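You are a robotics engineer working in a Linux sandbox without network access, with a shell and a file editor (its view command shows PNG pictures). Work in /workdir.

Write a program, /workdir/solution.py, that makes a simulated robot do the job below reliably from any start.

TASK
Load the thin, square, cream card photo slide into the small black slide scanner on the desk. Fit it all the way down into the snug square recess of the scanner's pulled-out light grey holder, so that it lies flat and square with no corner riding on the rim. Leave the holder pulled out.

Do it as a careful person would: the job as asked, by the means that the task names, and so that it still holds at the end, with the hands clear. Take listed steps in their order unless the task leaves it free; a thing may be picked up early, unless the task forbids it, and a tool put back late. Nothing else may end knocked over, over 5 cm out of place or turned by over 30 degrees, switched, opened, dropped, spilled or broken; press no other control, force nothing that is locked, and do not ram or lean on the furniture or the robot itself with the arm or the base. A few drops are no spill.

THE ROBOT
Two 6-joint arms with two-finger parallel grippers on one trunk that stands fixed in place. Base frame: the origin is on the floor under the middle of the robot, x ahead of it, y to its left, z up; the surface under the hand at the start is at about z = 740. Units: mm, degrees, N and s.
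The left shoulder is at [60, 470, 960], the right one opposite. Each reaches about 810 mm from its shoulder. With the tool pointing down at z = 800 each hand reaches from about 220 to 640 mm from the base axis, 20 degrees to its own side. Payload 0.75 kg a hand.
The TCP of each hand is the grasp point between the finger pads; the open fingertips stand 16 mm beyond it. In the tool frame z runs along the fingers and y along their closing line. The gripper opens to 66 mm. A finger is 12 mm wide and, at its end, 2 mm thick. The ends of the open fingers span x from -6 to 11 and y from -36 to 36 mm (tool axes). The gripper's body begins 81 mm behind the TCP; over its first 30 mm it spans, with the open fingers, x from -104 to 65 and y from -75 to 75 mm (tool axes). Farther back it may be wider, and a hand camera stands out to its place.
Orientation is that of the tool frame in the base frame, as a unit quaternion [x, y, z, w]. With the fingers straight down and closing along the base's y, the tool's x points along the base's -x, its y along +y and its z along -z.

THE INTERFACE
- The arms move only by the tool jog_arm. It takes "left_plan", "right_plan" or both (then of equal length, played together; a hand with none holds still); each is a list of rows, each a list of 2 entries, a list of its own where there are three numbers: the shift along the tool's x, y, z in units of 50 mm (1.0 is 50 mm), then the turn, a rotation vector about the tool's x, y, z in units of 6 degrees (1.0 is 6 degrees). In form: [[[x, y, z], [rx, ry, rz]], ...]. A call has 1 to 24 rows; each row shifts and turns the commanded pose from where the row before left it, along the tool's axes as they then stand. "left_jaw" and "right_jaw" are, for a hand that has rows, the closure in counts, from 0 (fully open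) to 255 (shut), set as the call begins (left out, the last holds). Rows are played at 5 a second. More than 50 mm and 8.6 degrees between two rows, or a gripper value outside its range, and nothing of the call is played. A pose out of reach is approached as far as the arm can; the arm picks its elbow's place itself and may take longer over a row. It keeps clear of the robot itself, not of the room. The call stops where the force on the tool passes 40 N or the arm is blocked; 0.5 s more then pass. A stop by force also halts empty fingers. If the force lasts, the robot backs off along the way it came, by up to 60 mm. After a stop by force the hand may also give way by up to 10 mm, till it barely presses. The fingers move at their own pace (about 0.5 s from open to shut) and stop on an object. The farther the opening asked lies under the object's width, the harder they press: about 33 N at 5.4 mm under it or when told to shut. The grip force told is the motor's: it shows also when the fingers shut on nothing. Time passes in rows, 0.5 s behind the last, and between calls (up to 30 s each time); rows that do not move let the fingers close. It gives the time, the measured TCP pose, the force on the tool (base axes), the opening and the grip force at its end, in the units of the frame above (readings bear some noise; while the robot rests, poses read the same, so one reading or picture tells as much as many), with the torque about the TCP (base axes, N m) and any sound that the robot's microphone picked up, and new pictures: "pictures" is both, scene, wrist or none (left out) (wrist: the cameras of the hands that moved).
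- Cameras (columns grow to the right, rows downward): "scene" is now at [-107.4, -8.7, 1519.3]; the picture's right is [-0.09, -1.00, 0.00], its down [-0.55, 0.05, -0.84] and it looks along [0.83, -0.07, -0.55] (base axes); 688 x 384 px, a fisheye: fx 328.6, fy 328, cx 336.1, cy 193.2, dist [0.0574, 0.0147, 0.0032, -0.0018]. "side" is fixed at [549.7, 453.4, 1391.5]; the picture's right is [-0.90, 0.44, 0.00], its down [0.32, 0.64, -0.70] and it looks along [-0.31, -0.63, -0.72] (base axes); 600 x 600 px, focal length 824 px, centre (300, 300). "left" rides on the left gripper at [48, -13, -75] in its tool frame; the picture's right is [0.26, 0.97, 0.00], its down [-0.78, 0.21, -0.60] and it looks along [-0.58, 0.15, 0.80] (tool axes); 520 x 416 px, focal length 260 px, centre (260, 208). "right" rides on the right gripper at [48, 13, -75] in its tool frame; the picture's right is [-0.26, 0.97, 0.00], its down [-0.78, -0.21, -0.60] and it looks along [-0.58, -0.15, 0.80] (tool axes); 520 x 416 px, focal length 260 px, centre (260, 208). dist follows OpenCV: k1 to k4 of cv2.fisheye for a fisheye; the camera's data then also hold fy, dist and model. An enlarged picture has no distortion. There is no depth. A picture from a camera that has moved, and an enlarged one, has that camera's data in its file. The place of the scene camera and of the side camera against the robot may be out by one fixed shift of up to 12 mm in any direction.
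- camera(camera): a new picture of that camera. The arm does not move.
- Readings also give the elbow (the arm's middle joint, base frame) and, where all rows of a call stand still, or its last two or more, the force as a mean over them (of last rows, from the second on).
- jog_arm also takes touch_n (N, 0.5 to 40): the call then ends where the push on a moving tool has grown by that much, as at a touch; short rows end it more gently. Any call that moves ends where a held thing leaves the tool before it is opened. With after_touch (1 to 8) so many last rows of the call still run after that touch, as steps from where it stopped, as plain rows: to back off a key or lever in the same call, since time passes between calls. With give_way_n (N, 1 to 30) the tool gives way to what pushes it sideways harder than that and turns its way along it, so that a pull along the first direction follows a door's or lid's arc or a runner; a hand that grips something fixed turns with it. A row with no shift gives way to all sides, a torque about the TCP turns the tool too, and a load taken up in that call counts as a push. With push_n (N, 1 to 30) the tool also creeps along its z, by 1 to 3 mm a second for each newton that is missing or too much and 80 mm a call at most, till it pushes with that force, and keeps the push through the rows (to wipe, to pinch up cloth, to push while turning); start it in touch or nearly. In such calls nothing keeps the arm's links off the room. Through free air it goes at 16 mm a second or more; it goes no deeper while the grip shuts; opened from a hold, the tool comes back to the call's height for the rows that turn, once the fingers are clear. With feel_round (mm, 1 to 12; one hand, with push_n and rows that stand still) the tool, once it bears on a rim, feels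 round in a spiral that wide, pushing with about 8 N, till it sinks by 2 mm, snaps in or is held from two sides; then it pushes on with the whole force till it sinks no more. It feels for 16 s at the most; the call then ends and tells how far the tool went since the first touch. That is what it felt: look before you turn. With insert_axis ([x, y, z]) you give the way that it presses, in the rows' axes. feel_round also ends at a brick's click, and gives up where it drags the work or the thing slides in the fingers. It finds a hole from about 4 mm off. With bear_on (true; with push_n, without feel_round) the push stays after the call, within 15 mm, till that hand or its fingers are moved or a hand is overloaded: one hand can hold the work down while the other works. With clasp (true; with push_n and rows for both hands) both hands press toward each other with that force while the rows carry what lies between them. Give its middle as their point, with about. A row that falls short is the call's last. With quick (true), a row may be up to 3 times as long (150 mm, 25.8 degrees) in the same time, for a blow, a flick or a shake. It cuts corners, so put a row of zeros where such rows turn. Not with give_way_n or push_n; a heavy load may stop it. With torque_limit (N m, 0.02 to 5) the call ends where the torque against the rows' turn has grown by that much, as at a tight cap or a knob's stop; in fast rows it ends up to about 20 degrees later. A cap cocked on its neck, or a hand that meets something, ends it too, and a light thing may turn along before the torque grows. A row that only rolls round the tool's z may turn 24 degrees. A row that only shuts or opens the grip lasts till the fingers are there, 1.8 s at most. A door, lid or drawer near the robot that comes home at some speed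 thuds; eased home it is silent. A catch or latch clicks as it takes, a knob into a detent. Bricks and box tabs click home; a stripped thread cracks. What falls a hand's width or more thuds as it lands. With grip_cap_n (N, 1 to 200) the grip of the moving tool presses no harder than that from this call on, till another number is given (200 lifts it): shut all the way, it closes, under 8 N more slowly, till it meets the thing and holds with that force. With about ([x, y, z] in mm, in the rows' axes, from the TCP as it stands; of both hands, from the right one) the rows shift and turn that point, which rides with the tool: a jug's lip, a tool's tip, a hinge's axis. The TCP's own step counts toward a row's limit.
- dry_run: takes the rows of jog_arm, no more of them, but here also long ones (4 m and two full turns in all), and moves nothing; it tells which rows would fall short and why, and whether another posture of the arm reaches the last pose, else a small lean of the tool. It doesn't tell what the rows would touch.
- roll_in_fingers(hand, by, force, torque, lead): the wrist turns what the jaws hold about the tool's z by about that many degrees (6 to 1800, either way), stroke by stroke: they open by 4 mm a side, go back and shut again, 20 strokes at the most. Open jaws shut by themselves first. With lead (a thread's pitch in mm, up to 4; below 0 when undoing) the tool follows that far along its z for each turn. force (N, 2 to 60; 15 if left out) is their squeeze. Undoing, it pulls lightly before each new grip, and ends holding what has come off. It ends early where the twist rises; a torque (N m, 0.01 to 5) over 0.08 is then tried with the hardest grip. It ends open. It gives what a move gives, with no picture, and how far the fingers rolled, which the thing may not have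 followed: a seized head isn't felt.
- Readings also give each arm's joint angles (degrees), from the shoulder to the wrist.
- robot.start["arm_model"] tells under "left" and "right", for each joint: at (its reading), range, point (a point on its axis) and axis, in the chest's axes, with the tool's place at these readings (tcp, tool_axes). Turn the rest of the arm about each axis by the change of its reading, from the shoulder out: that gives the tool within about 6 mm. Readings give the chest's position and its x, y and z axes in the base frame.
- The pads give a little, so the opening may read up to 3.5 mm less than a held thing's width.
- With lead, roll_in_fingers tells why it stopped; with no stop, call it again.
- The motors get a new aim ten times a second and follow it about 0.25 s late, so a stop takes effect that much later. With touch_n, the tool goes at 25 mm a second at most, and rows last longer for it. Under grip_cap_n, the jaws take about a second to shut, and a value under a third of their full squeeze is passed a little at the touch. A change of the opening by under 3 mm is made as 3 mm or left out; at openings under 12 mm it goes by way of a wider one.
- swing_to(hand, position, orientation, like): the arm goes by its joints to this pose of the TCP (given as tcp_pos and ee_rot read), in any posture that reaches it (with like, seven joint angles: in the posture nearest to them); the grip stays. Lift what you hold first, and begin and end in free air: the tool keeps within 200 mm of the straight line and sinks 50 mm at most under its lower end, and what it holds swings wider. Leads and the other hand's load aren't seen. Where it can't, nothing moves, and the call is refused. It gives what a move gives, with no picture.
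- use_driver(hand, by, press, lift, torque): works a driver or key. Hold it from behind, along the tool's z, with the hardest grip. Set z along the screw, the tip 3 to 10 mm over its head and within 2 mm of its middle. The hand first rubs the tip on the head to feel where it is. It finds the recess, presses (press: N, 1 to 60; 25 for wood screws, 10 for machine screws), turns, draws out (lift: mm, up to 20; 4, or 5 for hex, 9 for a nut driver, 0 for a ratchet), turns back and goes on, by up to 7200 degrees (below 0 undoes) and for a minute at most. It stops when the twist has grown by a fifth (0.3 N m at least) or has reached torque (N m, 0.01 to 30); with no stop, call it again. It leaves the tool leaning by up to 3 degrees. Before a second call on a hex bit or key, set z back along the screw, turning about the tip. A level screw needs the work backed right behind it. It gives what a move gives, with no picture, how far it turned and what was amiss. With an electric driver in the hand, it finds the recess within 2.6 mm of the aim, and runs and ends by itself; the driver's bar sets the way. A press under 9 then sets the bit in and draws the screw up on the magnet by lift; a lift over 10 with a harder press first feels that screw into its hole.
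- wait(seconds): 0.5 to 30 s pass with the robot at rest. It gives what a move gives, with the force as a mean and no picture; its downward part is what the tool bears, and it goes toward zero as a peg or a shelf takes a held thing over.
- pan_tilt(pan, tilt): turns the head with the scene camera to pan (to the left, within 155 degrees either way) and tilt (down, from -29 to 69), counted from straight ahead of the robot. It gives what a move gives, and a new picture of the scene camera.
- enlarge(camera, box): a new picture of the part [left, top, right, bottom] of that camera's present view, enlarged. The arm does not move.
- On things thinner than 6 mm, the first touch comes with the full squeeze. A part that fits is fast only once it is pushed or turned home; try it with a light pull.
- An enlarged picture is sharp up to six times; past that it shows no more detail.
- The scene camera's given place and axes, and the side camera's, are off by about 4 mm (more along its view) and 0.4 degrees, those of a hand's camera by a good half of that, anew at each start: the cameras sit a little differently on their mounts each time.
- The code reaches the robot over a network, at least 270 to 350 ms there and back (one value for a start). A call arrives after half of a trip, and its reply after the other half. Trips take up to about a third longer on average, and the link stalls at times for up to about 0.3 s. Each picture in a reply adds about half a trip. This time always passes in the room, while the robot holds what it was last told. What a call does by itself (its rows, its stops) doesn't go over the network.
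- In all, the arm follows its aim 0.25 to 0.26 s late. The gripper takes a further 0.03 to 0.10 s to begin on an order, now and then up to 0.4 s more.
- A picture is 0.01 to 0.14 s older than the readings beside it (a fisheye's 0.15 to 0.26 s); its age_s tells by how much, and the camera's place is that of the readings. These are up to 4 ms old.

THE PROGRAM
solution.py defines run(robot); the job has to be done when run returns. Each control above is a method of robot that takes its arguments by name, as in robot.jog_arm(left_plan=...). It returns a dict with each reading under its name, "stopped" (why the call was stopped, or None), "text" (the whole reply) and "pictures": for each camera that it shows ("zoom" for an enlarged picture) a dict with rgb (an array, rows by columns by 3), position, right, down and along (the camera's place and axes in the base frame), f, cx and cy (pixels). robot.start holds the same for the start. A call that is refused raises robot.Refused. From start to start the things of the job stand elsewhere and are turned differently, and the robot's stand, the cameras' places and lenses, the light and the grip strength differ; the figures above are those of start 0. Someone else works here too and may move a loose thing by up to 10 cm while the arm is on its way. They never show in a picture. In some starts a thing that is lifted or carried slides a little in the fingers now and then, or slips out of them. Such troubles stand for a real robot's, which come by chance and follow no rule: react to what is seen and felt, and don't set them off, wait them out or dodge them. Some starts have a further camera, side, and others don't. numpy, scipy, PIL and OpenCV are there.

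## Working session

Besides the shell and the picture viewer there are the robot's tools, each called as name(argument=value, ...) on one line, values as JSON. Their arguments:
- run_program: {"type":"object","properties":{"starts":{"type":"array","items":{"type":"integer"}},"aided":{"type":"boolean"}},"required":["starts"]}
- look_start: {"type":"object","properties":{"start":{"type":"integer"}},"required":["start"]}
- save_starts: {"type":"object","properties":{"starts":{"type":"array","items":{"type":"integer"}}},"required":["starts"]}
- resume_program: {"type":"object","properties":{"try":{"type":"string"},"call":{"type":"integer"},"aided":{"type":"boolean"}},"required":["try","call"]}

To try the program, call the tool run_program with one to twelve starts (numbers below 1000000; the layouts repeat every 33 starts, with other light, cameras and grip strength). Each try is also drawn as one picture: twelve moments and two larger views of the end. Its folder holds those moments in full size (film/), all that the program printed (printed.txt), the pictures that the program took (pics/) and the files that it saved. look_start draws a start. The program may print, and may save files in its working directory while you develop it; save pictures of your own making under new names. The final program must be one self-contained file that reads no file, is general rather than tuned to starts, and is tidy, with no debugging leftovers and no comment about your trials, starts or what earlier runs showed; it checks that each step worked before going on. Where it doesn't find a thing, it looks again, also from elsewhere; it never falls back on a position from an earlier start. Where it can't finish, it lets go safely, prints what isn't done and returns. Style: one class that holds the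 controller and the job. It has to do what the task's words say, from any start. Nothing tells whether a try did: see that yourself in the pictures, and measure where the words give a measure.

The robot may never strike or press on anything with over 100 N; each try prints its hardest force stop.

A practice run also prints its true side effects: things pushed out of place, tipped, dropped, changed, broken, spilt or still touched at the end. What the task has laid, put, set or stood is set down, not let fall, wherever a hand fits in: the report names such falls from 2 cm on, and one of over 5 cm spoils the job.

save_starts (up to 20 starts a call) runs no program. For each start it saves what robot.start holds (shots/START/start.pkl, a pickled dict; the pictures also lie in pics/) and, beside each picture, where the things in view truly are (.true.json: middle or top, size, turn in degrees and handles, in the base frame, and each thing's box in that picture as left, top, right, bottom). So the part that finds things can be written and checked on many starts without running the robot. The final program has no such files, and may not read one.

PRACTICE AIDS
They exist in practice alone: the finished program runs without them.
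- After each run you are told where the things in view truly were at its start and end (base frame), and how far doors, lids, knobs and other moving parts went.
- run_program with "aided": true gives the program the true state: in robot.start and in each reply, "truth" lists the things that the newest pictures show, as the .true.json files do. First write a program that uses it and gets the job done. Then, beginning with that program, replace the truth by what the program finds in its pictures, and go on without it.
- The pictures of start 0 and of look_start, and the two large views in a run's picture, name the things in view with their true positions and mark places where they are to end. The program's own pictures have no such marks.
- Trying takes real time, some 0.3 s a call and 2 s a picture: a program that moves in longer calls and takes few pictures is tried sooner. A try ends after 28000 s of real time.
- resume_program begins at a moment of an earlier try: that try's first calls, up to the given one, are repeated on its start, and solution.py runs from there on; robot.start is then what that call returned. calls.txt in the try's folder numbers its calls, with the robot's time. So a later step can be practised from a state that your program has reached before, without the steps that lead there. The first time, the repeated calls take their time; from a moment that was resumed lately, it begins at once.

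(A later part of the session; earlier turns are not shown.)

```bash
cd /workdir && sed -n 830,1222p solution.py
```

```text
    def find_holder(self):
        """Finds the holder, chooses the hand that is to load it and measures it with that hand."""
        known = [] if self.holder_pose is None else [self.holder_pose]
        for guess in chain(known, self.candidates(self.holder, with_start=not known)):
            guess = guess * [1, 1, 0, 1, 0, 0] + [0, 0, DESK_Z + TRAY_HEIGHT, 0, 0, 0]
            hand = min(HANDS, key=lambda hand: self.stretch(hand, guess))
            lean = self.plan_loading(hand, guess, 30)
            if lean and self.visit_holder(hand, guess, lean):
                return
        raise RuntimeError("the scanner's holder was not found")

    def visit_holder(self, hand, guess, lean):
        pose = self.above(guess, lean + 3, back=150, short=25)
        if not self.reach(hand, pose):
            return False
        self.travel(hand, pose)
        sightings = self.spot(self.wide_view(hand), self.holder, guess, 130)
        holder = self.measure(hand, self.holder, sightings[0][1], 15, 5.0) if sightings else None
        for back in (80, 35):
            lean = None if holder is None else self.plan_loading(hand, holder, 38)
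            if lean is None:
                return False
            self.holder_pose = holder
            self.move(hand, self.stand_off(hand, self.above(holder, lean, back), 35), pace=15.0)
            self.calibrate(hand)
            holder = self.measure(hand, self.holder, holder, 15, 3.0)
        if holder is None:
            return False
        self.loader, self.lean = hand, self.plan_loading(hand, holder, 38) or lean
        self.holder_pose, self.holder_skew, self.holder_in_doubt = holder, self.arms[hand].skew, False
        if self.holder_out is None or np.abs(self.relative(self.holder_out, holder)[[1, 3]]).max() > 10:
            self.holder_out = holder
        return True

    def choose_hand(self, slide):
        """The hand that is to deal with the slide, and its yaw and lean for that as far as they can be planned yet."""
        hands = [self.loader] if self.stowed else sorted(HANDS, key=lambda hand: self.stretch(hand, slide))
        ways = [(self.loader, [self.lean], 46)] + [(hand, LEANS, 33) for hand in hands]
        for hand, plan in chain(((hand, self.plan_grasp(hand, slide, self.holder_pose, *way)) for hand, *way in ways),
                                ((hand, self.plan_drag(hand, slide, self.holder_pose)) for hand in hands)):
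            if plan:
                return hand, self.compose(slide, plan[0])[3], plan[1]
        return hands[0], 0.0, 8.0

    def visit_slide(self, guess):
        """Looks at a place from above.  Gives the hand, and the slide and the holder as it sees them, or None."""
        guess = guess * [1, 1, 0, 1, 0, 0] + [0, 0, DESK_Z + SLIDE_THICK, 0, 0, 0]
        hand, yaw, lean = self.choose_hand(guess)
        pose = self.vantage(hand, guess, yaw, lean)
        if pose is None:
            return None
        self.travel(hand, pose)
        view = self.wide_view(hand)
        sightings = [(1.0, self.holder_pose)] if self.stowed else self.spot(view, self.holder, self.holder_pose, 60)
        holder = next((pose for _, pose in sightings if abs(self.wrap(pose[3] - self.holder_pose[3])) < 15), None)
        searches = []
        if holder is not None:
            self.hide_holder(view, holder)
            below = self.compose(holder * [1, 1, 1, 1, 0, 0], np.array([-25, 0, SLIDE_THICK - TRAY_HEIGHT, 0, 0, 0]))
            searches.append((below, 60, 5.0, 45))
        for search in [(pose, 15, 5.0) for _, pose in self.spot(view, self.slide, guess, 150)[:2]] + searches:
            self.note_clutter(view, search[0])
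            slide = self.measure(hand, self.slide, *search, below=holder)
            if slide is not None:
                return hand, slide, self.holder_pose if holder is None else self.beside(view, holder, slide)
        return None

    def beside(self, view, holder, slide):
        """The holder's pose from a view, put right for the hand's skew as now known and for the slide's height."""
        in_hand = (np.array([view.position, holder[:3]]) - view.pose[:3]) @ self.axes(view.pose)
        camera, middle = self.place(self.hand_pose(view.hand), in_hand)
        drop = slide[2] - SLIDE_THICK + TRAY_HEIGHT - camera[2]
        return np.r_[camera + (middle - camera) * drop / (middle[2] - camera[2]), holder[3], 0, 0]

    def find_slide(self):
        """Looks for the slide where it was last known to be, then all over the desk, then close by the holder."""
        known = [] if self.hint is None else [self.hint]
        guesses = chain(known, self.candidates(self.slide, with_start=not known), [self.over_recess(0, 60)])
        return next(filter(None, map(self.visit_slide, guesses)), None)

    # ------------------------------------------------------------------ handling

    def close_in(self, hand, slide, holder, aim, lean, backs=(95, 45, 16)):
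        """Nears an aim on the slide in stages, measuring the slide at each.  Gives the aim in the base frame."""
        beside = self.relative(slide, holder)
        high = self.above(self.compose(slide, aim), lean, 100)
        high[2] = self.hand_pose(hand)[2]
        way = [high] if self.reach(hand, high) > 25 else []
        for back in backs:
            stage = self.above(self.compose(slide, aim), lean, back, -SLIDE_THICK)
            self.move(hand, *way, stage, pace=min(25.0, back / 2))
            self.calibrate(hand)
            doubts = (20, 3.0) if back == backs[0] else (12, 1.5)
            way, seen = [], self.measure(hand, self.slide, slide, *doubts, below=self.compose(slide, beside))
            if seen is None:
                raise RuntimeError("the slide is no longer where it was")
            self.hint = slide = self.squared(seen, slide[3])
        return self.compose(slide, aim)

    def pick(self, hand, slide, lean):
        """Sets the fingertips down on the desk beside the slide, pinches its edges and lifts it."""
        self.touch_down(hand, self.above(slide, lean, lift=-1.0), 6.0)
        self.arms[hand].bare_spot = slide
        self.pinch(hand, slide)

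    def pinch(self, hand, slide):
        self.arms[hand].held = self.relative(self.hand_pose(hand), slide) * [1, 0, 1, 1, 1, 1]
        self.set_jaw(hand, 0, rest=7)
        if not self.grips_slide(hand):
            raise RuntimeError("the fingers did not close on the slide's edges")
        self.move(hand, self.hand_pose(hand) + [0, 0, 8, 0, 0, 0], pace=5.0)
        self.check_grip(hand)

    def check_grip(self, hand, view=None):
        """Makes sure that the slide is in the fingers and measures how it sits there."""
        arm = self.arms[hand]
        if not self.grips_slide(hand):
            raise RuntimeError("the slide has slipped out of the fingers")
        view = view or self.close_up(hand, self.footprint(self.slide, self.compose(self.hand_pose(hand), arm.held), 10))
        result = self.locate(view, self.slide, self.compose(view.pose, arm.held), 12, 6.0)
        if result is None:
            raise RuntimeError("the slide cannot be made out in the fingers")
        arm.held = self.relative(view.pose, result.pose)
        self.hide(view, self.footprint(self.slide, result.pose, 2.5))

    def holding(self, hand, target):
        """The hand's pose that puts the held slide square on a target pose."""
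        return self.compose(target, self.relative(self.squared(self.arms[hand].held), np.zeros(6)))

    def carry(self, hand, end, holder):
        way = self.plan_way(hand, self.hand_pose(hand), end, self.arms[hand].held, holder)
        if way is None:
            raise RuntimeError("there is no clear way for the slide")
        self.move(hand, *way, pace=16.0)

    def set_down(self, hand, spot, holder):
        """Lays the held slide on a spot of the desk.  From the holder it is first lifted clear."""
        slide = self.compose(self.hand_pose(hand), self.arms[hand].held)
        lift = self.over_recess(TAB_Z + 9)[2] - slide[2]
        if self.at_holder(slide) and lift > 0:
            self.move(hand, self.hand_pose(hand) + [0, 0, lift, 0, 0, 0], pace=5.0)
        self.carry(hand, self.holding(hand, spot + [0, 0, 20, 0, 0, 0]), holder)
        self.check_grip(hand)
        self.touch_down(hand, self.holding(hand, spot + [0, 0, 2, 0, 0, 0]), 20.0)
        self.let_go(hand)

    def let_go(self, hand):
        """Opens the fingers just enough to free the slide, lifts them off and only then opens them fully."""
        arm = self.arms[hand]
        self.hint = self.compose(self.hand_pose(hand), arm.held)
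        self.set_jaw(hand, max(2 * SLIDE_HALF, self.now[hand + "_grip_width"]) + 3.5)
        arm.held = None
        self.lift_off(hand)

    def lift_off(self, hand):
        self.move(hand, self.hand_pose(hand) + [0, 0, 22, 0, 0, 0], pace=5.0)
        self.set_jaw(hand, OPEN)

    def drag(self, hand, slide, holder, aim, lean, shift):
        """Rests the shut fingertips on the slide's mount and draws it over the desk by a shift."""
        spot = self.close_in(hand, slide, holder, aim, lean, backs=(95, 45))
        self.set_jaw(hand, 0, rest=12)
        self.move(hand, self.above(spot, lean, back=10), pace=10.0)
        self.touch_down(hand, self.above(spot, lean, lift=1.5), 6.0)
        pressed = self.hand_pose(hand) - [0, 0, 7, 0, 0, 0]
        self.hint = self.hint + shift
        self.move(hand, pressed, pressed + shift, pace=4.0, leeway=25.0)
        self.lift_off(hand)

    def over_recess(self, height, short=0.0):
        """The pose of a slide whose lower face is at a height over the middle of the holder, or short of that."""
        return self.compose(self.holder_pose, np.array([-short, 0, height + SLIDE_THICK, 0, 0, 0]))

    def sight_recess(self, hand, slack):
        """Measures the held slide and the holder below it in one view.  Gives the one in the other's frame."""
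        slide = self.compose(self.hand_pose(hand), self.arms[hand].held)
        view = self.close_up(hand, np.vstack([self.footprint(self.slide, slide, 6),
                                              self.footprint(self.holder, self.holder_pose, 4 + slack / 1.5)]))
        self.check_grip(hand, view)
        result = self.locate(view, self.holder, self.holder_pose, slack, 0.7, least_seen=0.12)
        if result is None:
            self.holder_in_doubt = True
            raise RuntimeError("the holder is not where it was")
        self.holder_pose = self.level(view, result.pose)
        return self.relative(self.holder_pose, self.compose(view.pose, self.arms[hand].held))

    def load(self, holder):
        """Lines the held slide up by sight, lowers it to the mouth of the recess and lets go.

        The fingertips stay just above the rim: the recess leaves them no room to open, and they would catch in it.
        """
        hand = self.loader
        self.arms[hand].skew = self.holder_skew
        self.carry(hand, self.stand_off(hand, self.holding(hand, self.over_recess(TAB_Z + 9)), 45), holder)
        self.sight_recess(hand, 20)
        self.move(hand, self.holding(hand, self.over_recess(TAB_Z + 9, 8)), pace=8.0)
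        self.sight_recess(hand, 12)
        mouth, bias = np.array([0, 0, RIM_Z + 1.5 + SLIDE_THICK, 0, 0, 0]), np.zeros(6)
        for attempt in range(8):
            self.move(hand, self.holding(hand, self.over_recess(RIM_Z + 6.0)), pace=3.0)
            self.sight_recess(hand, 6)
            self.move(hand, self.holding(hand, self.compose(self.holder_pose, mouth - bias)), pace=3.0)
            miss = (self.squared(self.sight_recess(hand, 6)) - mouth)[:4]
            if np.all(np.abs(miss) < np.array([2.2, 1.6, 1.5, 1.5]) + 0.15 * attempt):
                return self.let_go(hand)
            bias[:4] = np.clip(bias[:4] + 0.6 * miss, -3.5, [3.5, 3.5, 2.0, 3.5])    # the arm misses alike each time
        raise RuntimeError("the slide could not be lined up with the recess")

    def approach_holder(self, pose):
        """Takes the empty loading hand to a pose over the holder."""
        hand = self.loader
        if np.linalg.norm(self.hand_pose(hand)[:3] - pose[:3]) > 60:
            self.arms[hand].skew = self.holder_skew
            self.travel(hand, self.above(self.holder_pose, self.lean + 3, back=150, short=25))
        self.move(hand, pose, pace=15.0)

    def sight_seat(self, pose, guesses):
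        """Moves the loading hand to a pose and looks for the slide on the holder.  Gives its pose there, or None."""
        self.approach_holder(pose)
        view = self.close_up(self.loader, self.footprint(self.holder, self.holder_pose, 25))
        fits = filter(None, (self.locate(view, self.slide, *guess) for guess in guesses))
        slide = next((fit for fit in fits if fit.support > 0.75), None)
        if slide is None or self.relative(self.holder_pose, slide.pose)[2] < -6:
            return None
        self.hide(view, self.footprint(self.slide, slide.pose, 1.5))
        holder = self.locate(view, self.holder, self.holder_pose, 15, 0.7, least_seen=0.15)
        if holder is None:
            self.holder_in_doubt = True
            raise RuntimeError("the holder is not where it was")
        self.holder_pose = self.level(view, holder.pose)
        seat = self.relative(holder.pose, slide.pose)
        self.hint = self.compose(self.holder_pose, seat)
        return self.squared(seat)

    def inspect(self):
        """The slide's pose in the holder's frame if it lies on the holder, else None."""
        self.arms[self.loader].skew = self.holder_skew
        pose = self.stand_off(self.loader, self.above(self.holder_pose, self.lean, 40), 30)
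        return self.sight_seat(pose, [(self.over_recess(FLOOR_Z), 12, 3.0), (self.over_recess(RIM_Z, 10), 35, 8.0, 45),
                                      (self.over_recess(TAB_Z, 50), 35, 8.0, 45)])

    def lies_in_recess(self, seat):
        """Whether a slide with this pose in the holder's frame lies flat on the floor of the recess."""
        corners = np.abs(self.footprint(self.slide, seat, 0)[:, :2])
        return (np.all(corners < RECESS + 2.5) and seat[2] < FLOOR_Z + SLIDE_THICK + 1.6
                and np.all(np.abs(seat[4:]) < [3.5, 2.2]))

    def take_off(self, seat):
        """Takes a slide that lies askew on the holder and lays it on the desk."""
        hand = self.loader
        opening = np.interp(np.abs(seat[:2]).max(), [3.0, 10.0], [2 * SLIDE_HALF + 3.5, 2 * SLIDE_HALF + 9])
        plan = self.plan_grasp(hand, self.compose(self.holder_pose, seat), self.holder_pose,
                               self.lean + np.arange(0, 25, 6), 26, opening)
        if plan is None:
            raise RuntimeError("the slide cannot be pinched where it lies on the holder")
        aim, lean = plan
        spot = self.plan_staging(hand, self.holder_pose, self.holder_pose, lean)
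        self.set_jaw(hand, opening)
        slide = self.compose(self.compose(self.holder_pose, seat), aim)
        for back in (25, 10):
            seat = self.sight_seat(self.above(slide, lean, back), [(slide, 8, 3.0)])
            if seat is None:
                raise RuntimeError("the slide is no longer where it was")
            slide = self.squared(self.compose(self.holder_pose, seat), slide[3])
        short = np.clip(-150 * self.axes(slide)[2, 0], -10, 10)      # a tilted slide is pinched nearer its high end
        self.move(hand, self.above(slide, lean, lift=-SLIDE_THICK - 0.5, short=short), pace=3.0)
        self.arms[hand].bare_spot = spot
        self.pinch(hand, slide)
        self.set_down(hand, spot, self.holder_pose)

    def shift_holder(self, start, end):
        """Slides the holder by its tab; start and end tell how far in it stands from its measured pose."""
        hand, way = self.loader, self.plan_shift(start, end)
        if way is None:
            raise RuntimeError("the holder's tab is out of reach")
        grip, last = way
        self.approach_holder(grip + [0, 0, 30, 0, 0, 0])
        self.move(hand, grip, pace=8.0)
        self.set_jaw(hand, 0, rest=7)
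        if abs(self.now[hand + "_grip_width"] - TAB_WIDTH) > 4:
            raise RuntimeError("the fingers did not close on the holder's tab")
        self.stowed = max(end, 0.0)
        self.move(hand, self.hand_pose(hand) + last - grip, pace=3.0)
        self.set_jaw(hand, OPEN)
        self.lift_off(hand)

    def uncover(self):
        """Pushes the holder in for a moment and draws the slide out into the open, if it lay below."""
        self.shift_holder(0.0, STOW)
        self.holder_in_doubt = True
        seen = self.visit_slide(self.over_recess(0, 10))
        plan = seen and self.plan_drag(*seen)
        if not plan:
            raise RuntimeError("the slide cannot be got at" if seen else "the slide was not found")
        self.hint = seen[1]
        self.drag(*seen, *plan)

    # ------------------------------------------------------------------ the job

    def fetch(self):
        """Finds the slide and loads it or, where that cannot be done in one go, brings it to a better place."""
        seen = self.find_slide()
        if seen is None:
            return self.uncover()
        hand, slide, holder = seen
        self.hint = self.compose(self.holder_pose, self.relative(holder, slide))
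        if self.hint[2] > RAISED_Z:
            self.holder_in_doubt |= not self.at_holder(self.hint)
            return None
        if self.clearance(np.r_[slide[:2], holder[2]], holder, HOLDER_BOXES) < 1:
            return self.uncover()
        plan = self.plan_grasp(hand, slide, holder, [self.lean], 38) if hand == self.loader else None
        if plan:
            self.pick(hand, self.close_in(hand, slide, holder, *plan), self.lean)
            return self.load(holder)
        plan = self.plan_grasp(hand, slide, holder, LEANS, 28)
        if plan:
            spot = self.plan_staging(hand, slide, holder, plan[1])
            slide = self.close_in(hand, slide, holder, *plan)
            self.pick(hand, slide, plan[1])
            return self.set_down(hand, np.r_[spot[:2], slide[2], spot[3:]], holder)
        plan = self.plan_drag(hand, slide, holder)
        if plan is None:
            raise RuntimeError("the fingers cannot get at the slide")
        return self.drag(hand, slide, holder, *plan)

    def pushed_in(self):
        """How far the holder was last seen to stand in from where it was found."""
        return self.stowed + self.relative(self.holder_out, self.holder_pose)[0]

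    def step(self):
        """Takes the job one step on from what is seen now; tells whether the slide lies in the recess."""
        if self.stowed:
            self.shift_holder(self.stowed, 0.0)
        if self.holder_in_doubt:
            self.find_holder()
        self.seat = self.inspect() if self.hint is not None and self.at_holder(self.hint) else None
        if self.pushed_in() > 3.0 and self.plan_shift(0.0, -self.pushed_in()):
            self.shift_holder(0.0, -self.pushed_in())
            self.holder_in_doubt = True
        elif self.seat is None:
            self.fetch()
        elif not self.lies_in_recess(self.seat):
            self.take_off(self.seat)
        else:
            return True
        return False

    def free_hand(self, hand):
        """Gets a hand empty, open and out of the way.  A slide that it still holds is laid down."""
        arm = self.arms[hand]
        if arm.held is not None and self.grips_slide(hand):
            spot, arm.bare_spot = arm.bare_spot, None
            if spot is None:
                self.touch_down(hand, self.hand_pose(hand), 60.0)
            else:
                self.set_down(hand, spot, self.holder_pose)
        if arm.held is not None:
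            self.let_go(hand)
        self.park(hand)
        if self.now[hand + "_grip_width"] < OPEN - 2:
            self.set_jaw(hand, OPEN)

    def withdraw(self):
        for hand in sorted(HANDS, key=lambda hand: self.arms[hand].parked):
            self.free_hand(hand)
        return True

    def attempt(self, action):
        """Runs an action and tells whether it came to a good end.  After trouble the hands are first withdrawn."""
        try:
            if self.troubled:
                self.withdraw()
                self.troubled = False
            return action()
        except (RuntimeError, ValueError, cv2.error, self.robot.Refused) as trouble:
            print("Trouble:", trouble)
            self.troubled = True
            return False

    def work(self):
        seated = any(self.attempt(self.step) for _ in range(MOST_STEPS))
        clear = any(self.attempt(self.withdraw) for _ in range(4))
        faults = [fault for fault, found in (
            ("the slide does not lie in the recess", not seated),
            ("the slide lies flat in the recess, but not square", seated and abs(self.seat[3]) > 5),
            ("the holder is not fully pulled out", self.holder_out is not None and self.pushed_in() > 8),
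            ("the hands could not be withdrawn", not clear)) if found]
        print(f"Not done: {'; '.join(faults)}." if faults else "The slide lies flat and square in the recess.")


def run(robot):
    SlideLoader(robot).work()
```

```bash
cd /workdir && python3 -c "
from PIL import Image
im=Image.open('runs/048_start319/pics/114_zoom.png').crop((90,95,320,305)).resize((1035,945),Image.LANCZOS); im.save('pics/seat319.png')"
```

```text
(no output)
```

View /workdir/pics/seat319.png

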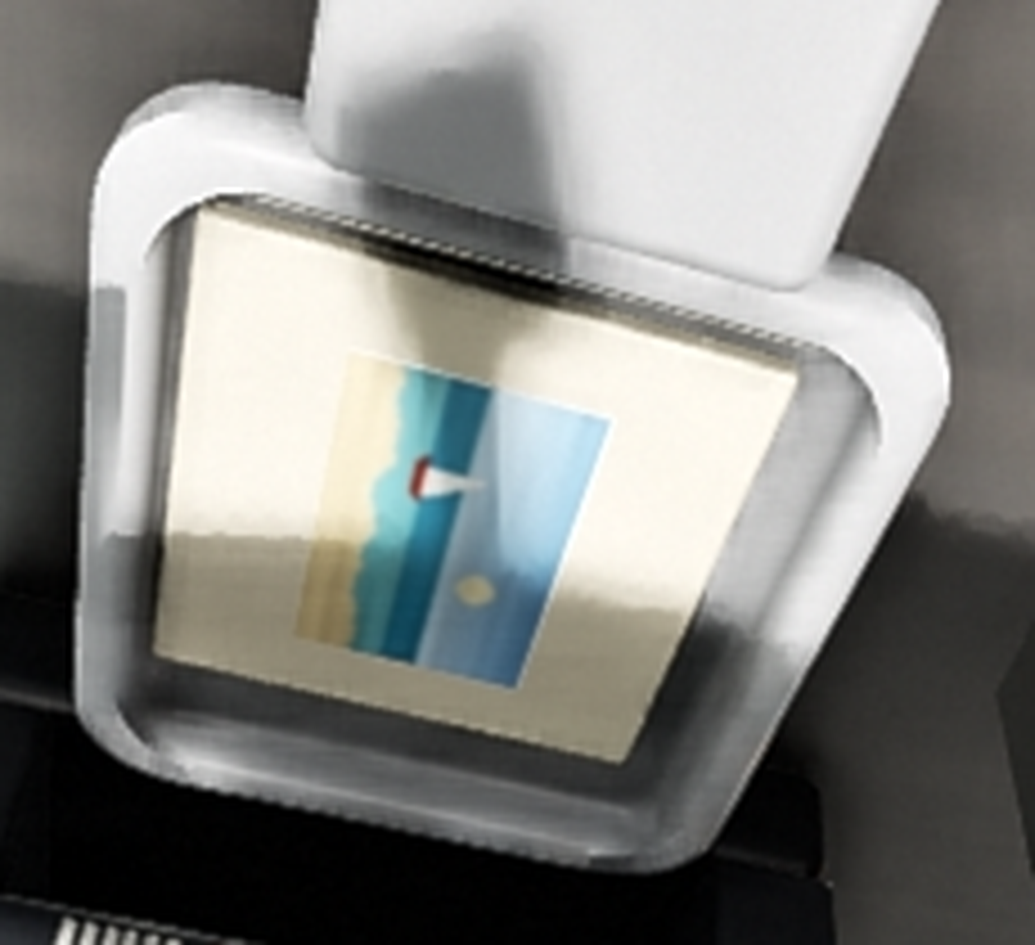

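run_program(starts=[322,323,324,325,326,327,328,329,330,331,332])

```text
start 322: the program ran to its end; ended at 457 s after 258 calls; force stops 0; side effects: none; picture: runs/049_start322/film.png
truly, at the start (base frame, mm): beach slide middle [558.0, -131.0, 741.0], turned 44.0 degrees; slide scanner holder well top [480.0, 50.0, 762.0], turned -90.0 degrees; slide scanner power button middle [570.0, 80.0, 851.0], slid to -0.0 (shut 0.0, open 3.0); slide scanner holder middle [462.0, 50.0, 764.0], slid to 85.0 (shut 0.0, open 85.0); wireless memory key middle [467.0, 250.0, 747.0], turned -90.0 degrees; slide scanner scan button middle [570.0, 20.0, 851.0], slid to -0.0 (shut 0.0, open 3.0); slide scanner middle [575.0, 50.0, 795.0], turned -90.0 degrees; slide scanner cord middle [711.0, 141.0, 784.0]; slide scanner plug middle [770.0, 200.0, 753.0], turned -90.0 degrees
truly, at the end (base frame, mm): beach slide middle [482.0, 50.0, 765.0], turned 0.0 degrees; slide scanner holder well top [481.0, 50.0, 762.0], turned -90.0 degrees; wireless memory key middle [467.0, 250.0, 747.0], turned -90.0 degrees; slide scanner power button middle [570.0, 80.0, 851.0], slid to -0.0 (shut 0.0, open 3.0); slide scanner holder middle [463.0, 50.0, 764.0], slid to 83.9 (shut 0.0, open 85.0); slide scanner scan button middle [570.0, 20.0, 851.0], slid to -0.0 (shut 0.0, open 3.0); slide scanner middle [575.0, 50.0, 795.0], turned -90.0 degrees
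truly, parts that move: slide scanner power button slides from 0 (shut) to 3 (open) mm: -0 at the start, -0 to -0 on the way, -0 at the end; slide scanner holder slides from 0 (shut) to 85 (open) mm: 85 at the start, 13.8 to 85 on the way, 83.9 at the end; slide scanner scan button slides from 0 (shut) to 3 (open) mm: -0 at the start, -0 to -0 on the way, -0 at the end
Trouble: stopped in row 6 (left hand): the held thing left the tool; the commanded pose is now the measured one
Trouble: the slide is no longer where it was
Trouble: the fingers did not close on the slide's edges
The slide lies flat and square in the recess.

start 323: the program ran to its end; ended at 118 s after 71 calls; force stops 0; side effects: none; picture: runs/049_start323/film.png
truly, at the start (base frame, mm): beach slide middle [416.0, -76.0, 741.0], turned -28.0 degrees; slide scanner holder well top [430.0, 50.0, 762.0], turned -90.0 degrees; slide scanner power button middle [520.0, 80.0, 851.0], slid to -0.0 (shut 0.0, open 3.0); slide scanner scan button middle [520.0, 20.0, 851.0], slid to -0.0 (shut 0.0, open 3.0); slide scanner holder middle [412.0, 50.0, 764.0], slid to 85.0 (shut 0.0, open 85.0); wireless memory key middle [380.0, 177.0, 747.0], turned -90.0 degrees; slide scanner middle [525.0, 50.0, 795.0], turned -90.0 degrees; slide scanner cord middle [661.0, 141.0, 784.0]
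truly, at the end (base frame, mm): beach slide middle [429.0, 50.0, 765.0], turned 0.0 degrees; slide scanner holder well top [430.0, 50.0, 762.0], turned -90.0 degrees; wireless memory key middle [380.0, 177.0, 747.0], turned -90.0 degrees; slide scanner power button middle [520.0, 80.0, 851.0], slid to -0.0 (shut 0.0, open 3.0); slide scanner holder middle [412.0, 50.0, 764.0], slid to 85.0 (shut 0.0, open 85.0); slide scanner scan button middle [520.0, 20.0, 851.0], slid to -0.0 (shut 0.0, open 3.0); slide scanner middle [525.0, 50.0, 795.0], turned -90.0 degrees; slide scanner cord middle [661.0, 141.0, 784.0]
truly, parts that move: slide scanner power button slides from 0 (shut) to 3 (open) mm: -0 at the start, -0 to -0 on the way, -0 at the end; slide scanner scan button slides from 0 (shut) to 3 (open) mm: -0 at the start, -0 to -0 on the way, -0 at the end; slide scanner holder slides from 0 (shut) to 85 (open) mm: 85 at the start, 85 to 85 on the way, 85 at the end
Trouble: the slide is no longer where it was
The slide lies flat and square in the recess.

start 324: the program ran to its end; ended at 181 s after 98 calls; force stops 0; side effects: none; picture: runs/049_start324/film.png
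truly, at the start (base frame, mm): beach slide middle [229.0, 51.0, 741.0], turned -91.0 degrees; slide scanner holder well top [269.0, 339.0, 762.0], turned -45.0 degrees; slide scanner power button middle [311.0, 424.0, 851.0], slid to -0.0 (shut 0.0, open 3.0); slide scanner scan button middle [354.0, 382.0, 851.0], slid to -0.0 (shut 0.0, open 3.0); slide scanner middle [336.0, 407.0, 795.0], turned -45.0 degrees; slide scanner cord middle [367.0, 567.0, 784.0]; slide scanner holder middle [256.0, 327.0, 764.0], slid to 85.0 (shut 0.0, open 85.0); slide scanner plug middle [368.0, 651.0, 753.0], turned -45.0 degrees
truly, at the end (base frame, mm): beach slide middle [268.0, 340.0, 765.0], turned -45.0 degrees; slide scanner holder well top [269.0, 339.0, 762.0], turned -45.0 degrees; slide scanner scan button middle [354.0, 382.0, 851.0], slid to -0.0 (shut 0.0, open 3.0); slide scanner power button middle [311.0, 424.0, 851.0], slid to -0.0 (shut 0.0, open 3.0); slide scanner middle [336.0, 407.0, 795.0], turned -45.0 degrees; slide scanner holder middle [256.0, 327.0, 764.0], slid to 85.0 (shut 0.0, open 85.0); slide scanner cord middle [367.0, 567.0, 784.0]; slide scanner plug middle [368.0, 651.0, 753.0], turned -45.0 degrees
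truly, parts that move: slide scanner power button slides from 0 (shut) to 3 (open) mm: -0 at the start, -0 to -0 on the way, -0 at the end; slide scanner scan button slides from 0 (shut) to 3 (open) mm: -0 at the start, -0 to -0 on the way, -0 at the end; slide scanner holder slides from 0 (shut) to 85 (open) mm: 85 at the start, 85 to 85 on the way, 85 at the end
Trouble: stopped in row 10 (left hand): the held thing left the tool; the commanded pose is now the measured one
The slide lies flat and square in the recess.

start 325: the program ran to its end; ended at 106 s after 70 calls; force stops 0; side effects: none; picture: runs/049_start325/film.png
truly, at the start (base frame, mm): beach slide middle [304.0, -133.0, 741.0], turned 90.0 degrees; slide scanner holder well top [430.0, 50.0, 762.0], turned -90.0 degrees; slide scanner power button middle [520.0, 80.0, 851.0], slid to -0.0 (shut 0.0, open 3.0); slide scanner scan button middle [520.0, 20.0, 851.0], slid to -0.0 (shut 0.0, open 3.0); slide scanner holder middle [412.0, 50.0, 764.0], slid to 85.0 (shut 0.0, open 85.0); slide scanner middle [525.0, 50.0, 795.0], turned -90.0 degrees; wireless memory key middle [380.0, 329.0, 747.0], turned -90.0 degrees; slide scanner cord middle [661.0, 142.0, 784.0]
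truly, at the end (base frame, mm): beach slide middle [429.0, 50.0, 765.0], turned 90.0 degrees; slide scanner holder well top [430.0, 49.0, 762.0], turned -90.0 degrees; wireless memory key middle [380.0, 329.0, 747.0], turned -90.0 degrees; slide scanner power button middle [520.0, 80.0, 851.0], slid to -0.0 (shut 0.0, open 3.0); slide scanner holder middle [412.0, 49.0, 764.0], slid to 85.0 (shut 0.0, open 85.0); slide scanner middle [525.0, 50.0, 795.0], turned -90.0 degrees; slide scanner scan button middle [520.0, 20.0, 851.0], slid to -0.0 (shut 0.0, open 3.0); slide scanner cord middle [661.0, 142.0, 784.0]
truly, parts that move: slide scanner power button slides from 0 (shut) to 3 (open) mm: -0 at the start, -0 to -0 on the way, -0 at the end; slide scanner scan button slides from 0 (shut) to 3 (open) mm: -0 at the start, -0 to -0 on the way, -0 at the end; slide scanner holder slides from 0 (shut) to 85 (open) mm: 85 at the start, 85 to 85 on the way, 85 at the end
The slide lies flat and square in the recess.

start 326: the program ran to its end; ended at 123 s after 75 calls; force stops 0; side effects: none; picture: runs/049_start326/film.png
truly, at the start (base frame, mm): beach slide middle [384.0, -10.0, 741.0], turned -34.0 degrees; slide scanner holder well top [530.0, 50.0, 762.0], turned -90.0 degrees; wireless memory key middle [414.0, 250.0, 747.0], turned -90.0 degrees; slide scanner power button middle [620.0, 80.0, 851.0], slid to -0.0 (shut 0.0, open 3.0); slide scanner holder middle [512.0, 50.0, 764.0], slid to 85.0 (shut 0.0, open 85.0); slide scanner middle [625.0, 50.0, 795.0], turned -90.0 degrees
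truly, at the end (base frame, mm): beach slide middle [532.0, 49.0, 765.0], turned -90.0 degrees; slide scanner holder well top [530.0, 50.0, 762.0], turned -90.0 degrees; wireless memory key middle [414.0, 250.0, 747.0], turned -90.0 degrees; slide scanner power button middle [620.0, 80.0, 851.0], slid to -0.0 (shut 0.0, open 3.0); slide scanner holder middle [512.0, 50.0, 764.0], slid to 85.0 (shut 0.0, open 85.0)
truly, parts that move: slide scanner power button slides from 0 (shut) to 3 (open) mm: -0 at the start, -0 to -0 on the way, -0 at the end; slide scanner holder slides from 0 (shut) to 85 (open) mm: 85 at the start, 85 to 85 on the way, 85 at the end; slide scanner scan button slides from 0 (shut) to 3 (open) mm: -0 at the start, -0 to -0 on the way, -0 at the end
Trouble: the slide is no longer where it was
The slide lies flat and square in the recess.

start 327: the program ran to its end; ended at 104 s after 62 calls; force stops 0; side effects: none; picture: runs/049_start327/film.png
truly, at the start (base frame, mm): beach slide middle [392.0, -176.0, 741.0], turned 152.0 degrees; slide scanner holder well top [430.0, 50.0, 762.0], turned -90.0 degrees; slide scanner power button middle [520.0, 80.0, 851.0], slid to -0.0 (shut 0.0, open 3.0); slide scanner scan button middle [520.0, 20.0, 851.0], slid to -0.0 (shut 0.0, open 3.0); slide scanner holder middle [412.0, 50.0, 764.0], slid to 85.0 (shut 0.0, open 85.0); wireless memory key middle [380.0, 187.0, 747.0], turned -90.0 degrees; slide scanner middle [525.0, 50.0, 795.0], turned -90.0 degrees; slide scanner cord middle [661.0, 141.0, 784.0]; slide scanner plug middle [720.0, 200.0, 753.0], turned -90.0 degrees
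truly, at the end (base frame, mm): beach slide middle [430.0, 50.0, 765.0], turned -180.0 degrees; slide scanner holder well top [430.0, 50.0, 762.0], turned -90.0 degrees; wireless memory key middle [380.0, 187.0, 747.0], turned -90.0 degrees; slide scanner power button middle [520.0, 80.0, 851.0], slid to -0.0 (shut 0.0, open 3.0); slide scanner holder middle [412.0, 50.0, 764.0], slid to 84.5 (shut 0.0, open 85.0); slide scanner scan button middle [520.0, 20.0, 851.0], slid to -0.0 (shut 0.0, open 3.0); slide scanner middle [525.0, 50.0, 795.0], turned -90.0 degrees; slide scanner cord middle [661.0, 141.0, 784.0]
truly, parts that move: slide scanner power button slides from 0 (shut) to 3 (open) mm: -0 at the start, -0 to -0 on the way, -0 at the end; slide scanner scan button slides from 0 (shut) to 3 (open) mm: -0 at the start, -0 to -0 on the way, -0 at the end; slide scanner holder slides from 0 (shut) to 85 (open) mm: 85 at the start, 84.5 to 85 on the way, 84.5 at the end
The slide lies flat and square in the recess.

start 328: the program ran to its end; ended at 107 s after 67 calls; force stops 0; side effects: none; picture: runs/049_start328/film.png
truly, at the start (base frame, mm): beach slide middle [583.0, -224.0, 741.0], turned 72.0 degrees; slide scanner holder well top [430.0, 50.0, 762.0], turned -90.0 degrees; slide scanner power button middle [520.0, 80.0, 851.0], slid to -0.0 (shut 0.0, open 3.0); slide scanner scan button middle [520.0, 20.0, 851.0], slid to -0.0 (shut 0.0, open 3.0); slide scanner holder middle [412.0, 50.0, 764.0], slid to 85.0 (shut 0.0, open 85.0); slide scanner middle [525.0, 50.0, 795.0], turned -90.0 degrees; wireless memory key middle [539.0, 250.0, 747.0], turned -90.0 degrees
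truly, at the end (base frame, mm): beach slide middle [429.0, 51.0, 765.0], turned 90.0 degrees; slide scanner holder well top [430.0, 51.0, 762.0], turned -91.0 degrees; wireless memory key middle [539.0, 250.0, 747.0], turned -90.0 degrees; slide scanner power button middle [520.0, 80.0, 851.0], slid to -0.0 (shut 0.0, open 3.0); slide scanner holder middle [412.0, 52.0, 764.0], slid to 85.0 (shut 0.0, open 85.0); slide scanner scan button middle [520.0, 20.0, 851.0], slid to -0.0 (shut 0.0, open 3.0); slide scanner middle [525.0, 50.0, 795.0], turned -91.0 degrees; slide scanner cord middle [661.0, 141.0, 784.0]
truly, parts that move: slide scanner power button slides from 0 (shut) to 3 (open) mm: -0 at the start, -0 to -0 on the way, -0 at the end; slide scanner scan button slides from 0 (shut) to 3 (open) mm: -0 at the start, -0 to -0 on the way, -0 at the end; slide scanner holder slides from 0 (shut) to 85 (open) mm: 85 at the start, 85 to 85 on the way, 85 at the end
The slide lies flat and square in the recess.

start 329: the program ran to its end; ended at 99 s after 62 calls; force stops 0; side effects: none; picture: runs/049_start329/film.png
truly, at the start (base frame, mm): beach slide middle [401.0, -162.0, 741.0], turned -98.0 degrees; slide scanner holder well top [430.0, 50.0, 762.0], turned -90.0 degrees; slide scanner power button middle [520.0, 80.0, 851.0], slid to -0.0 (shut 0.0, open 3.0); slide scanner holder middle [412.0, 50.0, 764.0], slid to 85.0 (shut 0.0, open 85.0); slide scanner scan button middle [520.0, 20.0, 851.0], slid to -0.0 (shut 0.0, open 3.0); slide scanner middle [525.0, 50.0, 795.0], turned -90.0 degrees; wireless memory key middle [380.0, 312.0, 747.0], turned -90.0 degrees; slide scanner cord middle [661.0, 141.0,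 784.0]
truly, at the end (base frame, mm): beach slide middle [431.0, 50.0, 765.0], turned -89.0 degrees; slide scanner holder well top [431.0, 50.0, 762.0], turned -90.0 degrees; wireless memory key middle [380.0, 312.0, 747.0], turned -90.0 degrees; slide scanner power button middle [520.0, 80.0, 851.0], slid to -0.0 (shut 0.0, open 3.0); slide scanner holder middle [413.0, 50.0, 764.0], slid to 83.6 (shut 0.0, open 85.0); slide scanner middle [525.0, 50.0, 795.0], turned -90.0 degrees; slide scanner scan button middle [520.0, 20.0, 851.0], slid to -0.0 (shut 0.0, open 3.0); slide scanner cord middle [661.0, 141.0, 784.0]
truly, parts that move: slide scanner power button slides from 0 (shut) to 3 (open) mm: -0 at the start, -0 to -0 on the way, -0 at the end; slide scanner holder slides from 0 (shut) to 85 (open) mm: 85 at the start, 83.6 to 85 on the way, 83.6 at the end; slide scanner scan button slides from 0 (shut) to 3 (open) mm: -0 at the start, -0 to -0 on the way, -0 at the end
The slide lies flat and square in the recess.

start 330: the program ran to its end; ended at 103 s after 62 calls; force stops 0; side effects: none; picture: runs/049_start330/film.png
truly, at the start (base frame, mm): beach slide middle [343.0, -118.0, 741.0], turned 150.0 degrees; slide scanner holder well top [480.0, 100.0, 762.0], turned -90.0 degrees; slide scanner holder middle [462.0, 100.0, 764.0], slid to 85.0 (shut 0.0, open 85.0); wireless memory key middle [430.0, 218.0, 747.0], turned -90.0 degrees; slide scanner power button middle [570.0, 130.0, 851.0], slid to -0.0 (shut 0.0, open 3.0); slide scanner scan button middle [570.0, 70.0, 851.0], slid to -0.0 (shut 0.0, open 3.0); slide scanner middle [575.0, 100.0, 795.0], turned -90.0 degrees; slide scanner cord middle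 [711.0, 191.0, 784.0]
truly, at the end (base frame, mm): beach slide middle [479.0, 100.0, 765.0], turned -180.0 degrees; slide scanner holder well top [480.0, 100.0, 762.0], turned -90.0 degrees; wireless memory key middle [430.0, 218.0, 747.0], turned -90.0 degrees; slide scanner power button middle [570.0, 130.0, 851.0], slid to -0.0 (shut 0.0, open 3.0); slide scanner holder middle [462.0, 100.0, 764.0], slid to 85.0 (shut 0.0, open 85.0); slide scanner scan button middle [570.0, 70.0, 851.0], slid to -0.0 (shut 0.0, open 3.0); slide scanner middle [575.0, 100.0, 795.0], turned -90.0 degrees
truly, parts that move: slide scanner holder slides from 0 (shut) to 85 (open) mm: 85 at the start, 85 to 85 on the way, 85 at the end; slide scanner power button slides from 0 (shut) to 3 (open) mm: -0 at the start, -0 to -0 on the way, -0 at the end; slide scanner scan button slides from 0 (shut) to 3 (open) mm: -0 at the start, -0 to -0 on the way, -0 at the end
The slide lies flat and square in the recess.

start 331: the program ran to its end; ended at 102 s after 62 calls; force stops 0; side effects: none; picture: runs/049_start331/film.png
truly, at the start (base frame, mm): beach slide middle [461.0, -54.0, 741.0], turned 169.0 degrees; slide scanner holder well top [480.0, 100.0, 762.0], turned -90.0 degrees; slide scanner power button middle [570.0, 130.0, 851.0], slid to -0.0 (shut 0.0, open 3.0); slide scanner holder middle [462.0, 100.0, 764.0], slid to 85.0 (shut 0.0, open 85.0); slide scanner scan button middle [570.0, 70.0, 851.0], slid to -0.0 (shut 0.0, open 3.0); wireless memory key middle [354.0, 300.0, 747.0], turned -90.0 degrees; slide scanner middle [575.0, 100.0, 795.0], turned -90.0 degrees
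truly, at the end (base frame, mm): beach slide middle [480.0, 100.0, 765.0], turned -180.0 degrees; slide scanner holder well top [480.0, 100.0, 762.0], turned -90.0 degrees; wireless memory key middle [354.0, 300.0, 747.0], turned -90.0 degrees; slide scanner power button middle [570.0, 130.0, 851.0], slid to -0.0 (shut 0.0, open 3.0); slide scanner holder middle [462.0, 100.0, 764.0], slid to 85.0 (shut 0.0, open 85.0); slide scanner scan button middle [570.0, 70.0, 851.0], slid to -0.0 (shut 0.0, open 3.0); slide scanner middle [575.0, 100.0, 795.0], turned -90.0 degrees
truly, parts that move: slide scanner power button slides from 0 (shut) to 3 (open) mm: -0 at the start, -0 to -0 on the way, -0 at the end; slide scanner holder slides from 0 (shut) to 85 (open) mm: 85 at the start, 84.9 to 85 on the way, 85 at the end; slide scanner scan button slides from 0 (shut) to 3 (open) mm: -0 at the start, -0 to -0 on the way, -0 at the end
The slide lies flat and square in the recess.

start 332: the program ran to its end; ended at 108 s after 62 calls; force stops 0; side effects: none; picture: runs/049_start332/film.png
truly, at the start (base frame, mm): beach slide middle [233.0, -129.0, 741.0], turned -126.0 degrees; slide scanner holder well top [380.0, 100.0, 762.0], turned -90.0 degrees; slide scanner scan button middle [470.0, 70.0, 851.0], slid to -0.0 (shut 0.0, open 3.0); slide scanner power button middle [470.0, 130.0, 851.0], slid to -0.0 (shut 0.0, open 3.0); slide scanner holder middle [362.0, 100.0, 764.0], slid to 85.0 (shut 0.0, open 85.0); slide scanner middle [475.0, 100.0, 795.0], turned -90.0 degrees; wireless memory key middle [330.0, 198.0, 747.0], turned -90.0 degrees; slide scanner cord middle [611.0, 192.0, 784.0]
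truly, at the end (base frame, mm): beach slide middle [380.0, 99.0, 765.0], turned -90.0 degrees; slide scanner holder well top [380.0, 100.0, 762.0], turned -90.0 degrees; wireless memory key middle [330.0, 198.0, 747.0], turned -90.0 degrees; slide scanner power button middle [470.0, 130.0, 851.0], slid to -0.0 (shut 0.0, open 3.0); slide scanner scan button middle [470.0, 70.0, 851.0], slid to -0.0 (shut 0.0, open 3.0); slide scanner holder middle [362.0, 100.0, 764.0], slid to 85.0 (shut 0.0, open 85.0); slide scanner middle [475.0, 100.0, 795.0], turned -90.0 degrees; slide scanner cord middle [611.0, 192.0, 784.0]; slide scanner plug middle [670.0, 250.0, 753.0], turned -90.0 degrees
truly, parts that move: slide scanner scan button slides from 0 (shut) to 3 (open) mm: -0 at the start, -0 to -0 on the way, -0 at the end; slide scanner power button slides from 0 (shut) to 3 (open) mm: -0 at the start, -0 to -0 on the way, -0 at the end; slide scanner holder slides from 0 (shut) to 85 (open) mm: 85 at the start, 85 to 85 on the way, 85 at the end
The slide lies flat and square in the recess.
```

View /workdir/runs/049_start322/film.png

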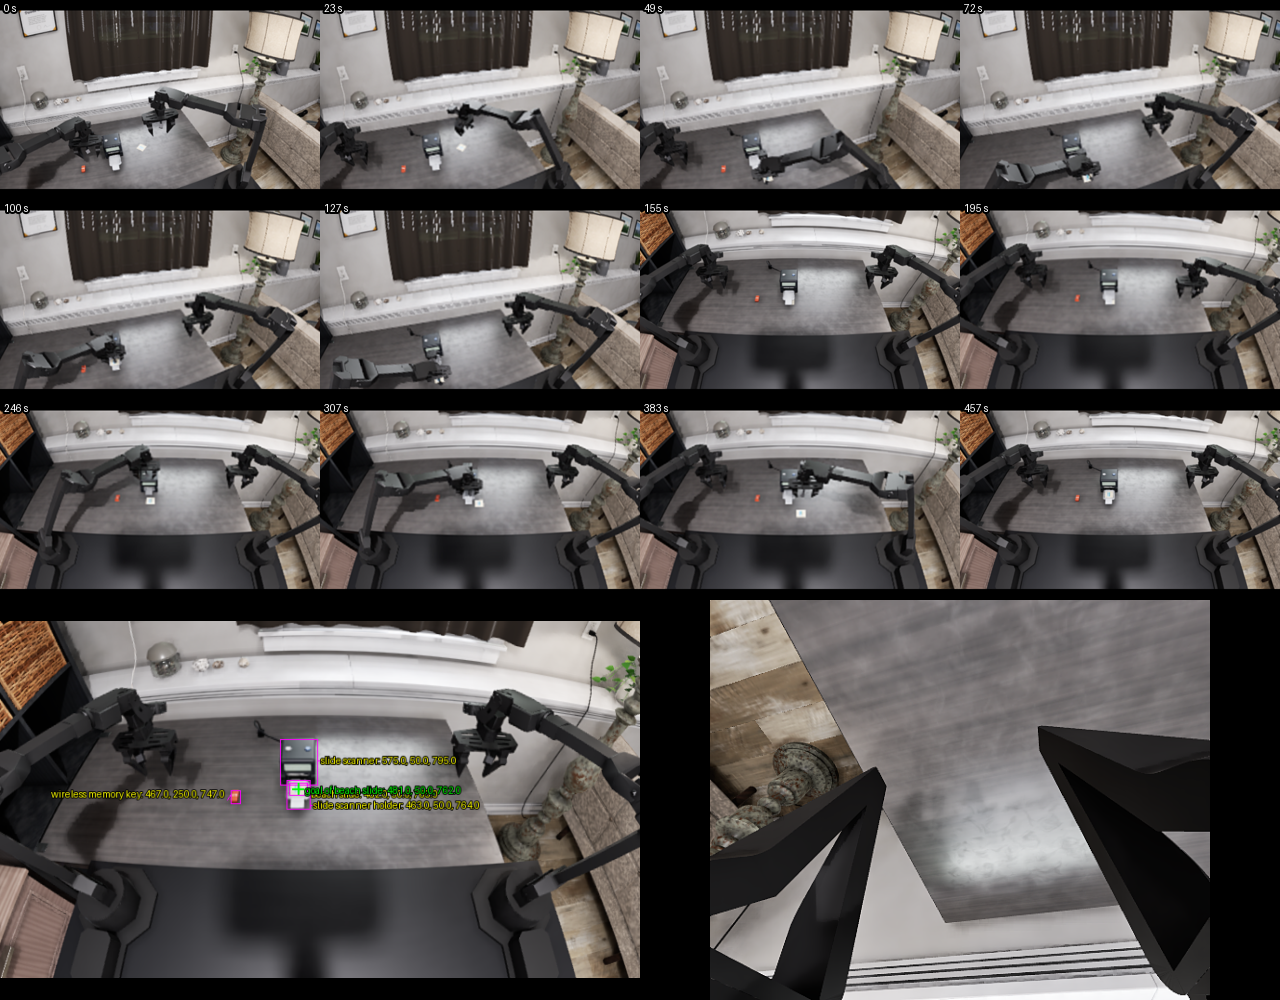

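```bash
cd /workdir && for d in runs/047_start* runs/048_start* runs/049_start*; do cmp -s $d/solution.py solution.py || echo "DIFF $d"; s=$(grep -c "held thing left\|slipped out" $d/printed.txt); m=$(grep -c "no longer where" $d/printed.txt); o=$(grep "Trouble" $d/printed.txt | grep -vc "held thing left\|slipped out\|no longer where"); echo "$d slips=$s moved=$m other=$o $(tail -1 $d/printed.txt)"; done; echo; cat runs/04[789]_start*/printed.txt | grep -c "held thing left\|slipped out"; grep -l "held thing left\|slipped out" runs/04[789]_start*/printed.txt | wc -l; grep -l "no longer where" runs/04[789]_start*/printed.txt | wc -l; grep -n "open(\|pickle\|truth\|np.load\|imwrite" solution.py
```

```text
runs/047_start300 slips=0 moved=0 other=0 The slide lies flat and square in the recess.
runs/047_start301 slips=0 moved=0 other=0 The slide lies flat and square in the recess.
runs/047_start302 slips=0 moved=0 other=0 The slide lies flat and square in the recess.
runs/047_start303 slips=0 moved=1 other=0 The slide lies flat and square in the recess.
runs/047_start304 slips=2 moved=0 other=0 The slide lies flat and square in the recess.
runs/047_start305 slips=1 moved=1 other=0 The slide lies flat and square in the recess.
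runs/047_start306 slips=2 moved=0 other=0 The slide lies flat and square in the recess.
runs/047_start307 slips=0 moved=0 other=0 The slide lies flat and square in the recess.
runs/047_start308 slips=0 moved=0 other=0 The slide lies flat and square in the recess.
runs/047_start309 slips=0 moved=0 other=0 The slide lies flat and square in the recess.
runs/047_start310 slips=0 moved=0 other=0 The slide lies flat and square in the recess.
runs/048_start311 slips=0 moved=0 other=0 The slide lies flat and square in the recess.
runs/048_start312 slips=0 moved=1 other=0 The slide lies flat and square in the recess.
runs/048_start313 slips=3 moved=1 other=0 The slide lies flat and square in the recess.
runs/048_start314 slips=1 moved=0 other=0 The slide lies flat and square in the recess.
runs/048_start315 slips=0 moved=0 other=0 The slide lies flat and square in the recess.
runs/048_start316 slips=0 moved=1 other=0 The slide lies flat and square in the recess.
runs/048_start317 slips=0 moved=0 other=0 The slide lies flat and square in the recess.
runs/048_start318 slips=2 moved=0 other=0 The slide lies flat and square in the recess.
runs/048_start319 slips=1 moved=1 other=0 The slide lies flat and square in the recess.
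runs/048_start320 slips=0 moved=0 other=0 The slide lies flat and square in the recess.
runs/048_start321 slips=2 moved=0 other=0 The slide lies flat and square in the recess.
runs/049_start322 slips=1 moved=1 other=1 The slide lies flat and square in the recess.
runs/049_start323 slips=0 moved=1 other=0 The slide lies flat and square in the recess.
runs/049_start324 slips=1 moved=0 other=0 The slide lies flat and square in the recess.
runs/049_start325 slips=0 moved=0 other=0 The slide lies flat and square in the recess.
runs/049_start326 slips=0 moved=1 other=0 The slide lies flat and square in the recess.
runs/049_start327 slips=0 moved=0 other=0 The slide lies flat and square in the recess.
runs/049_start328 slips=0 moved=0 other=0 The slide lies flat and square in the recess.
runs/049_start329 slips=0 moved=0 other=0 The slide lies flat and square in the recess.
runs/049_start330 slips=0 moved=0 other=0 The slide lies flat and square in the recess.
runs/049_start331 slips=0 moved=0 other=0 The slide lies flat and square in the recess.
runs/049_start332 slips=0 moved=0 other=0 The slide lies flat and square in the recess.

16
10
9
```

```bash
cd /workdir && python3 - <<'E'
from PIL import Image, ImageDraw
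import glob,os
fs=sorted(glob.glob('runs/049_start322/pics/*.png'))
fs=[f for f in fs if 'zoom' in f or 'left' in f]
print(len(fs))
W,H=208,166
cols=10
rows=(len(fs)+cols-1)//cols
M=Image.new('RGB',(cols*W,rows*H))
for i,f in enumerate(fs):
    im=Image.open(f).convert('RGB').resize((W,H)); ImageDraw.Draw(im).text((3,3),os.path.basename(f)[:-4],fill=(255,0,0))
    M.paste(im,((i%cols)*W,(i//cols)*H))
M.save('pics/mont322.png'); print(M.size)
E
```

```text
78
(2080, 1328)
```

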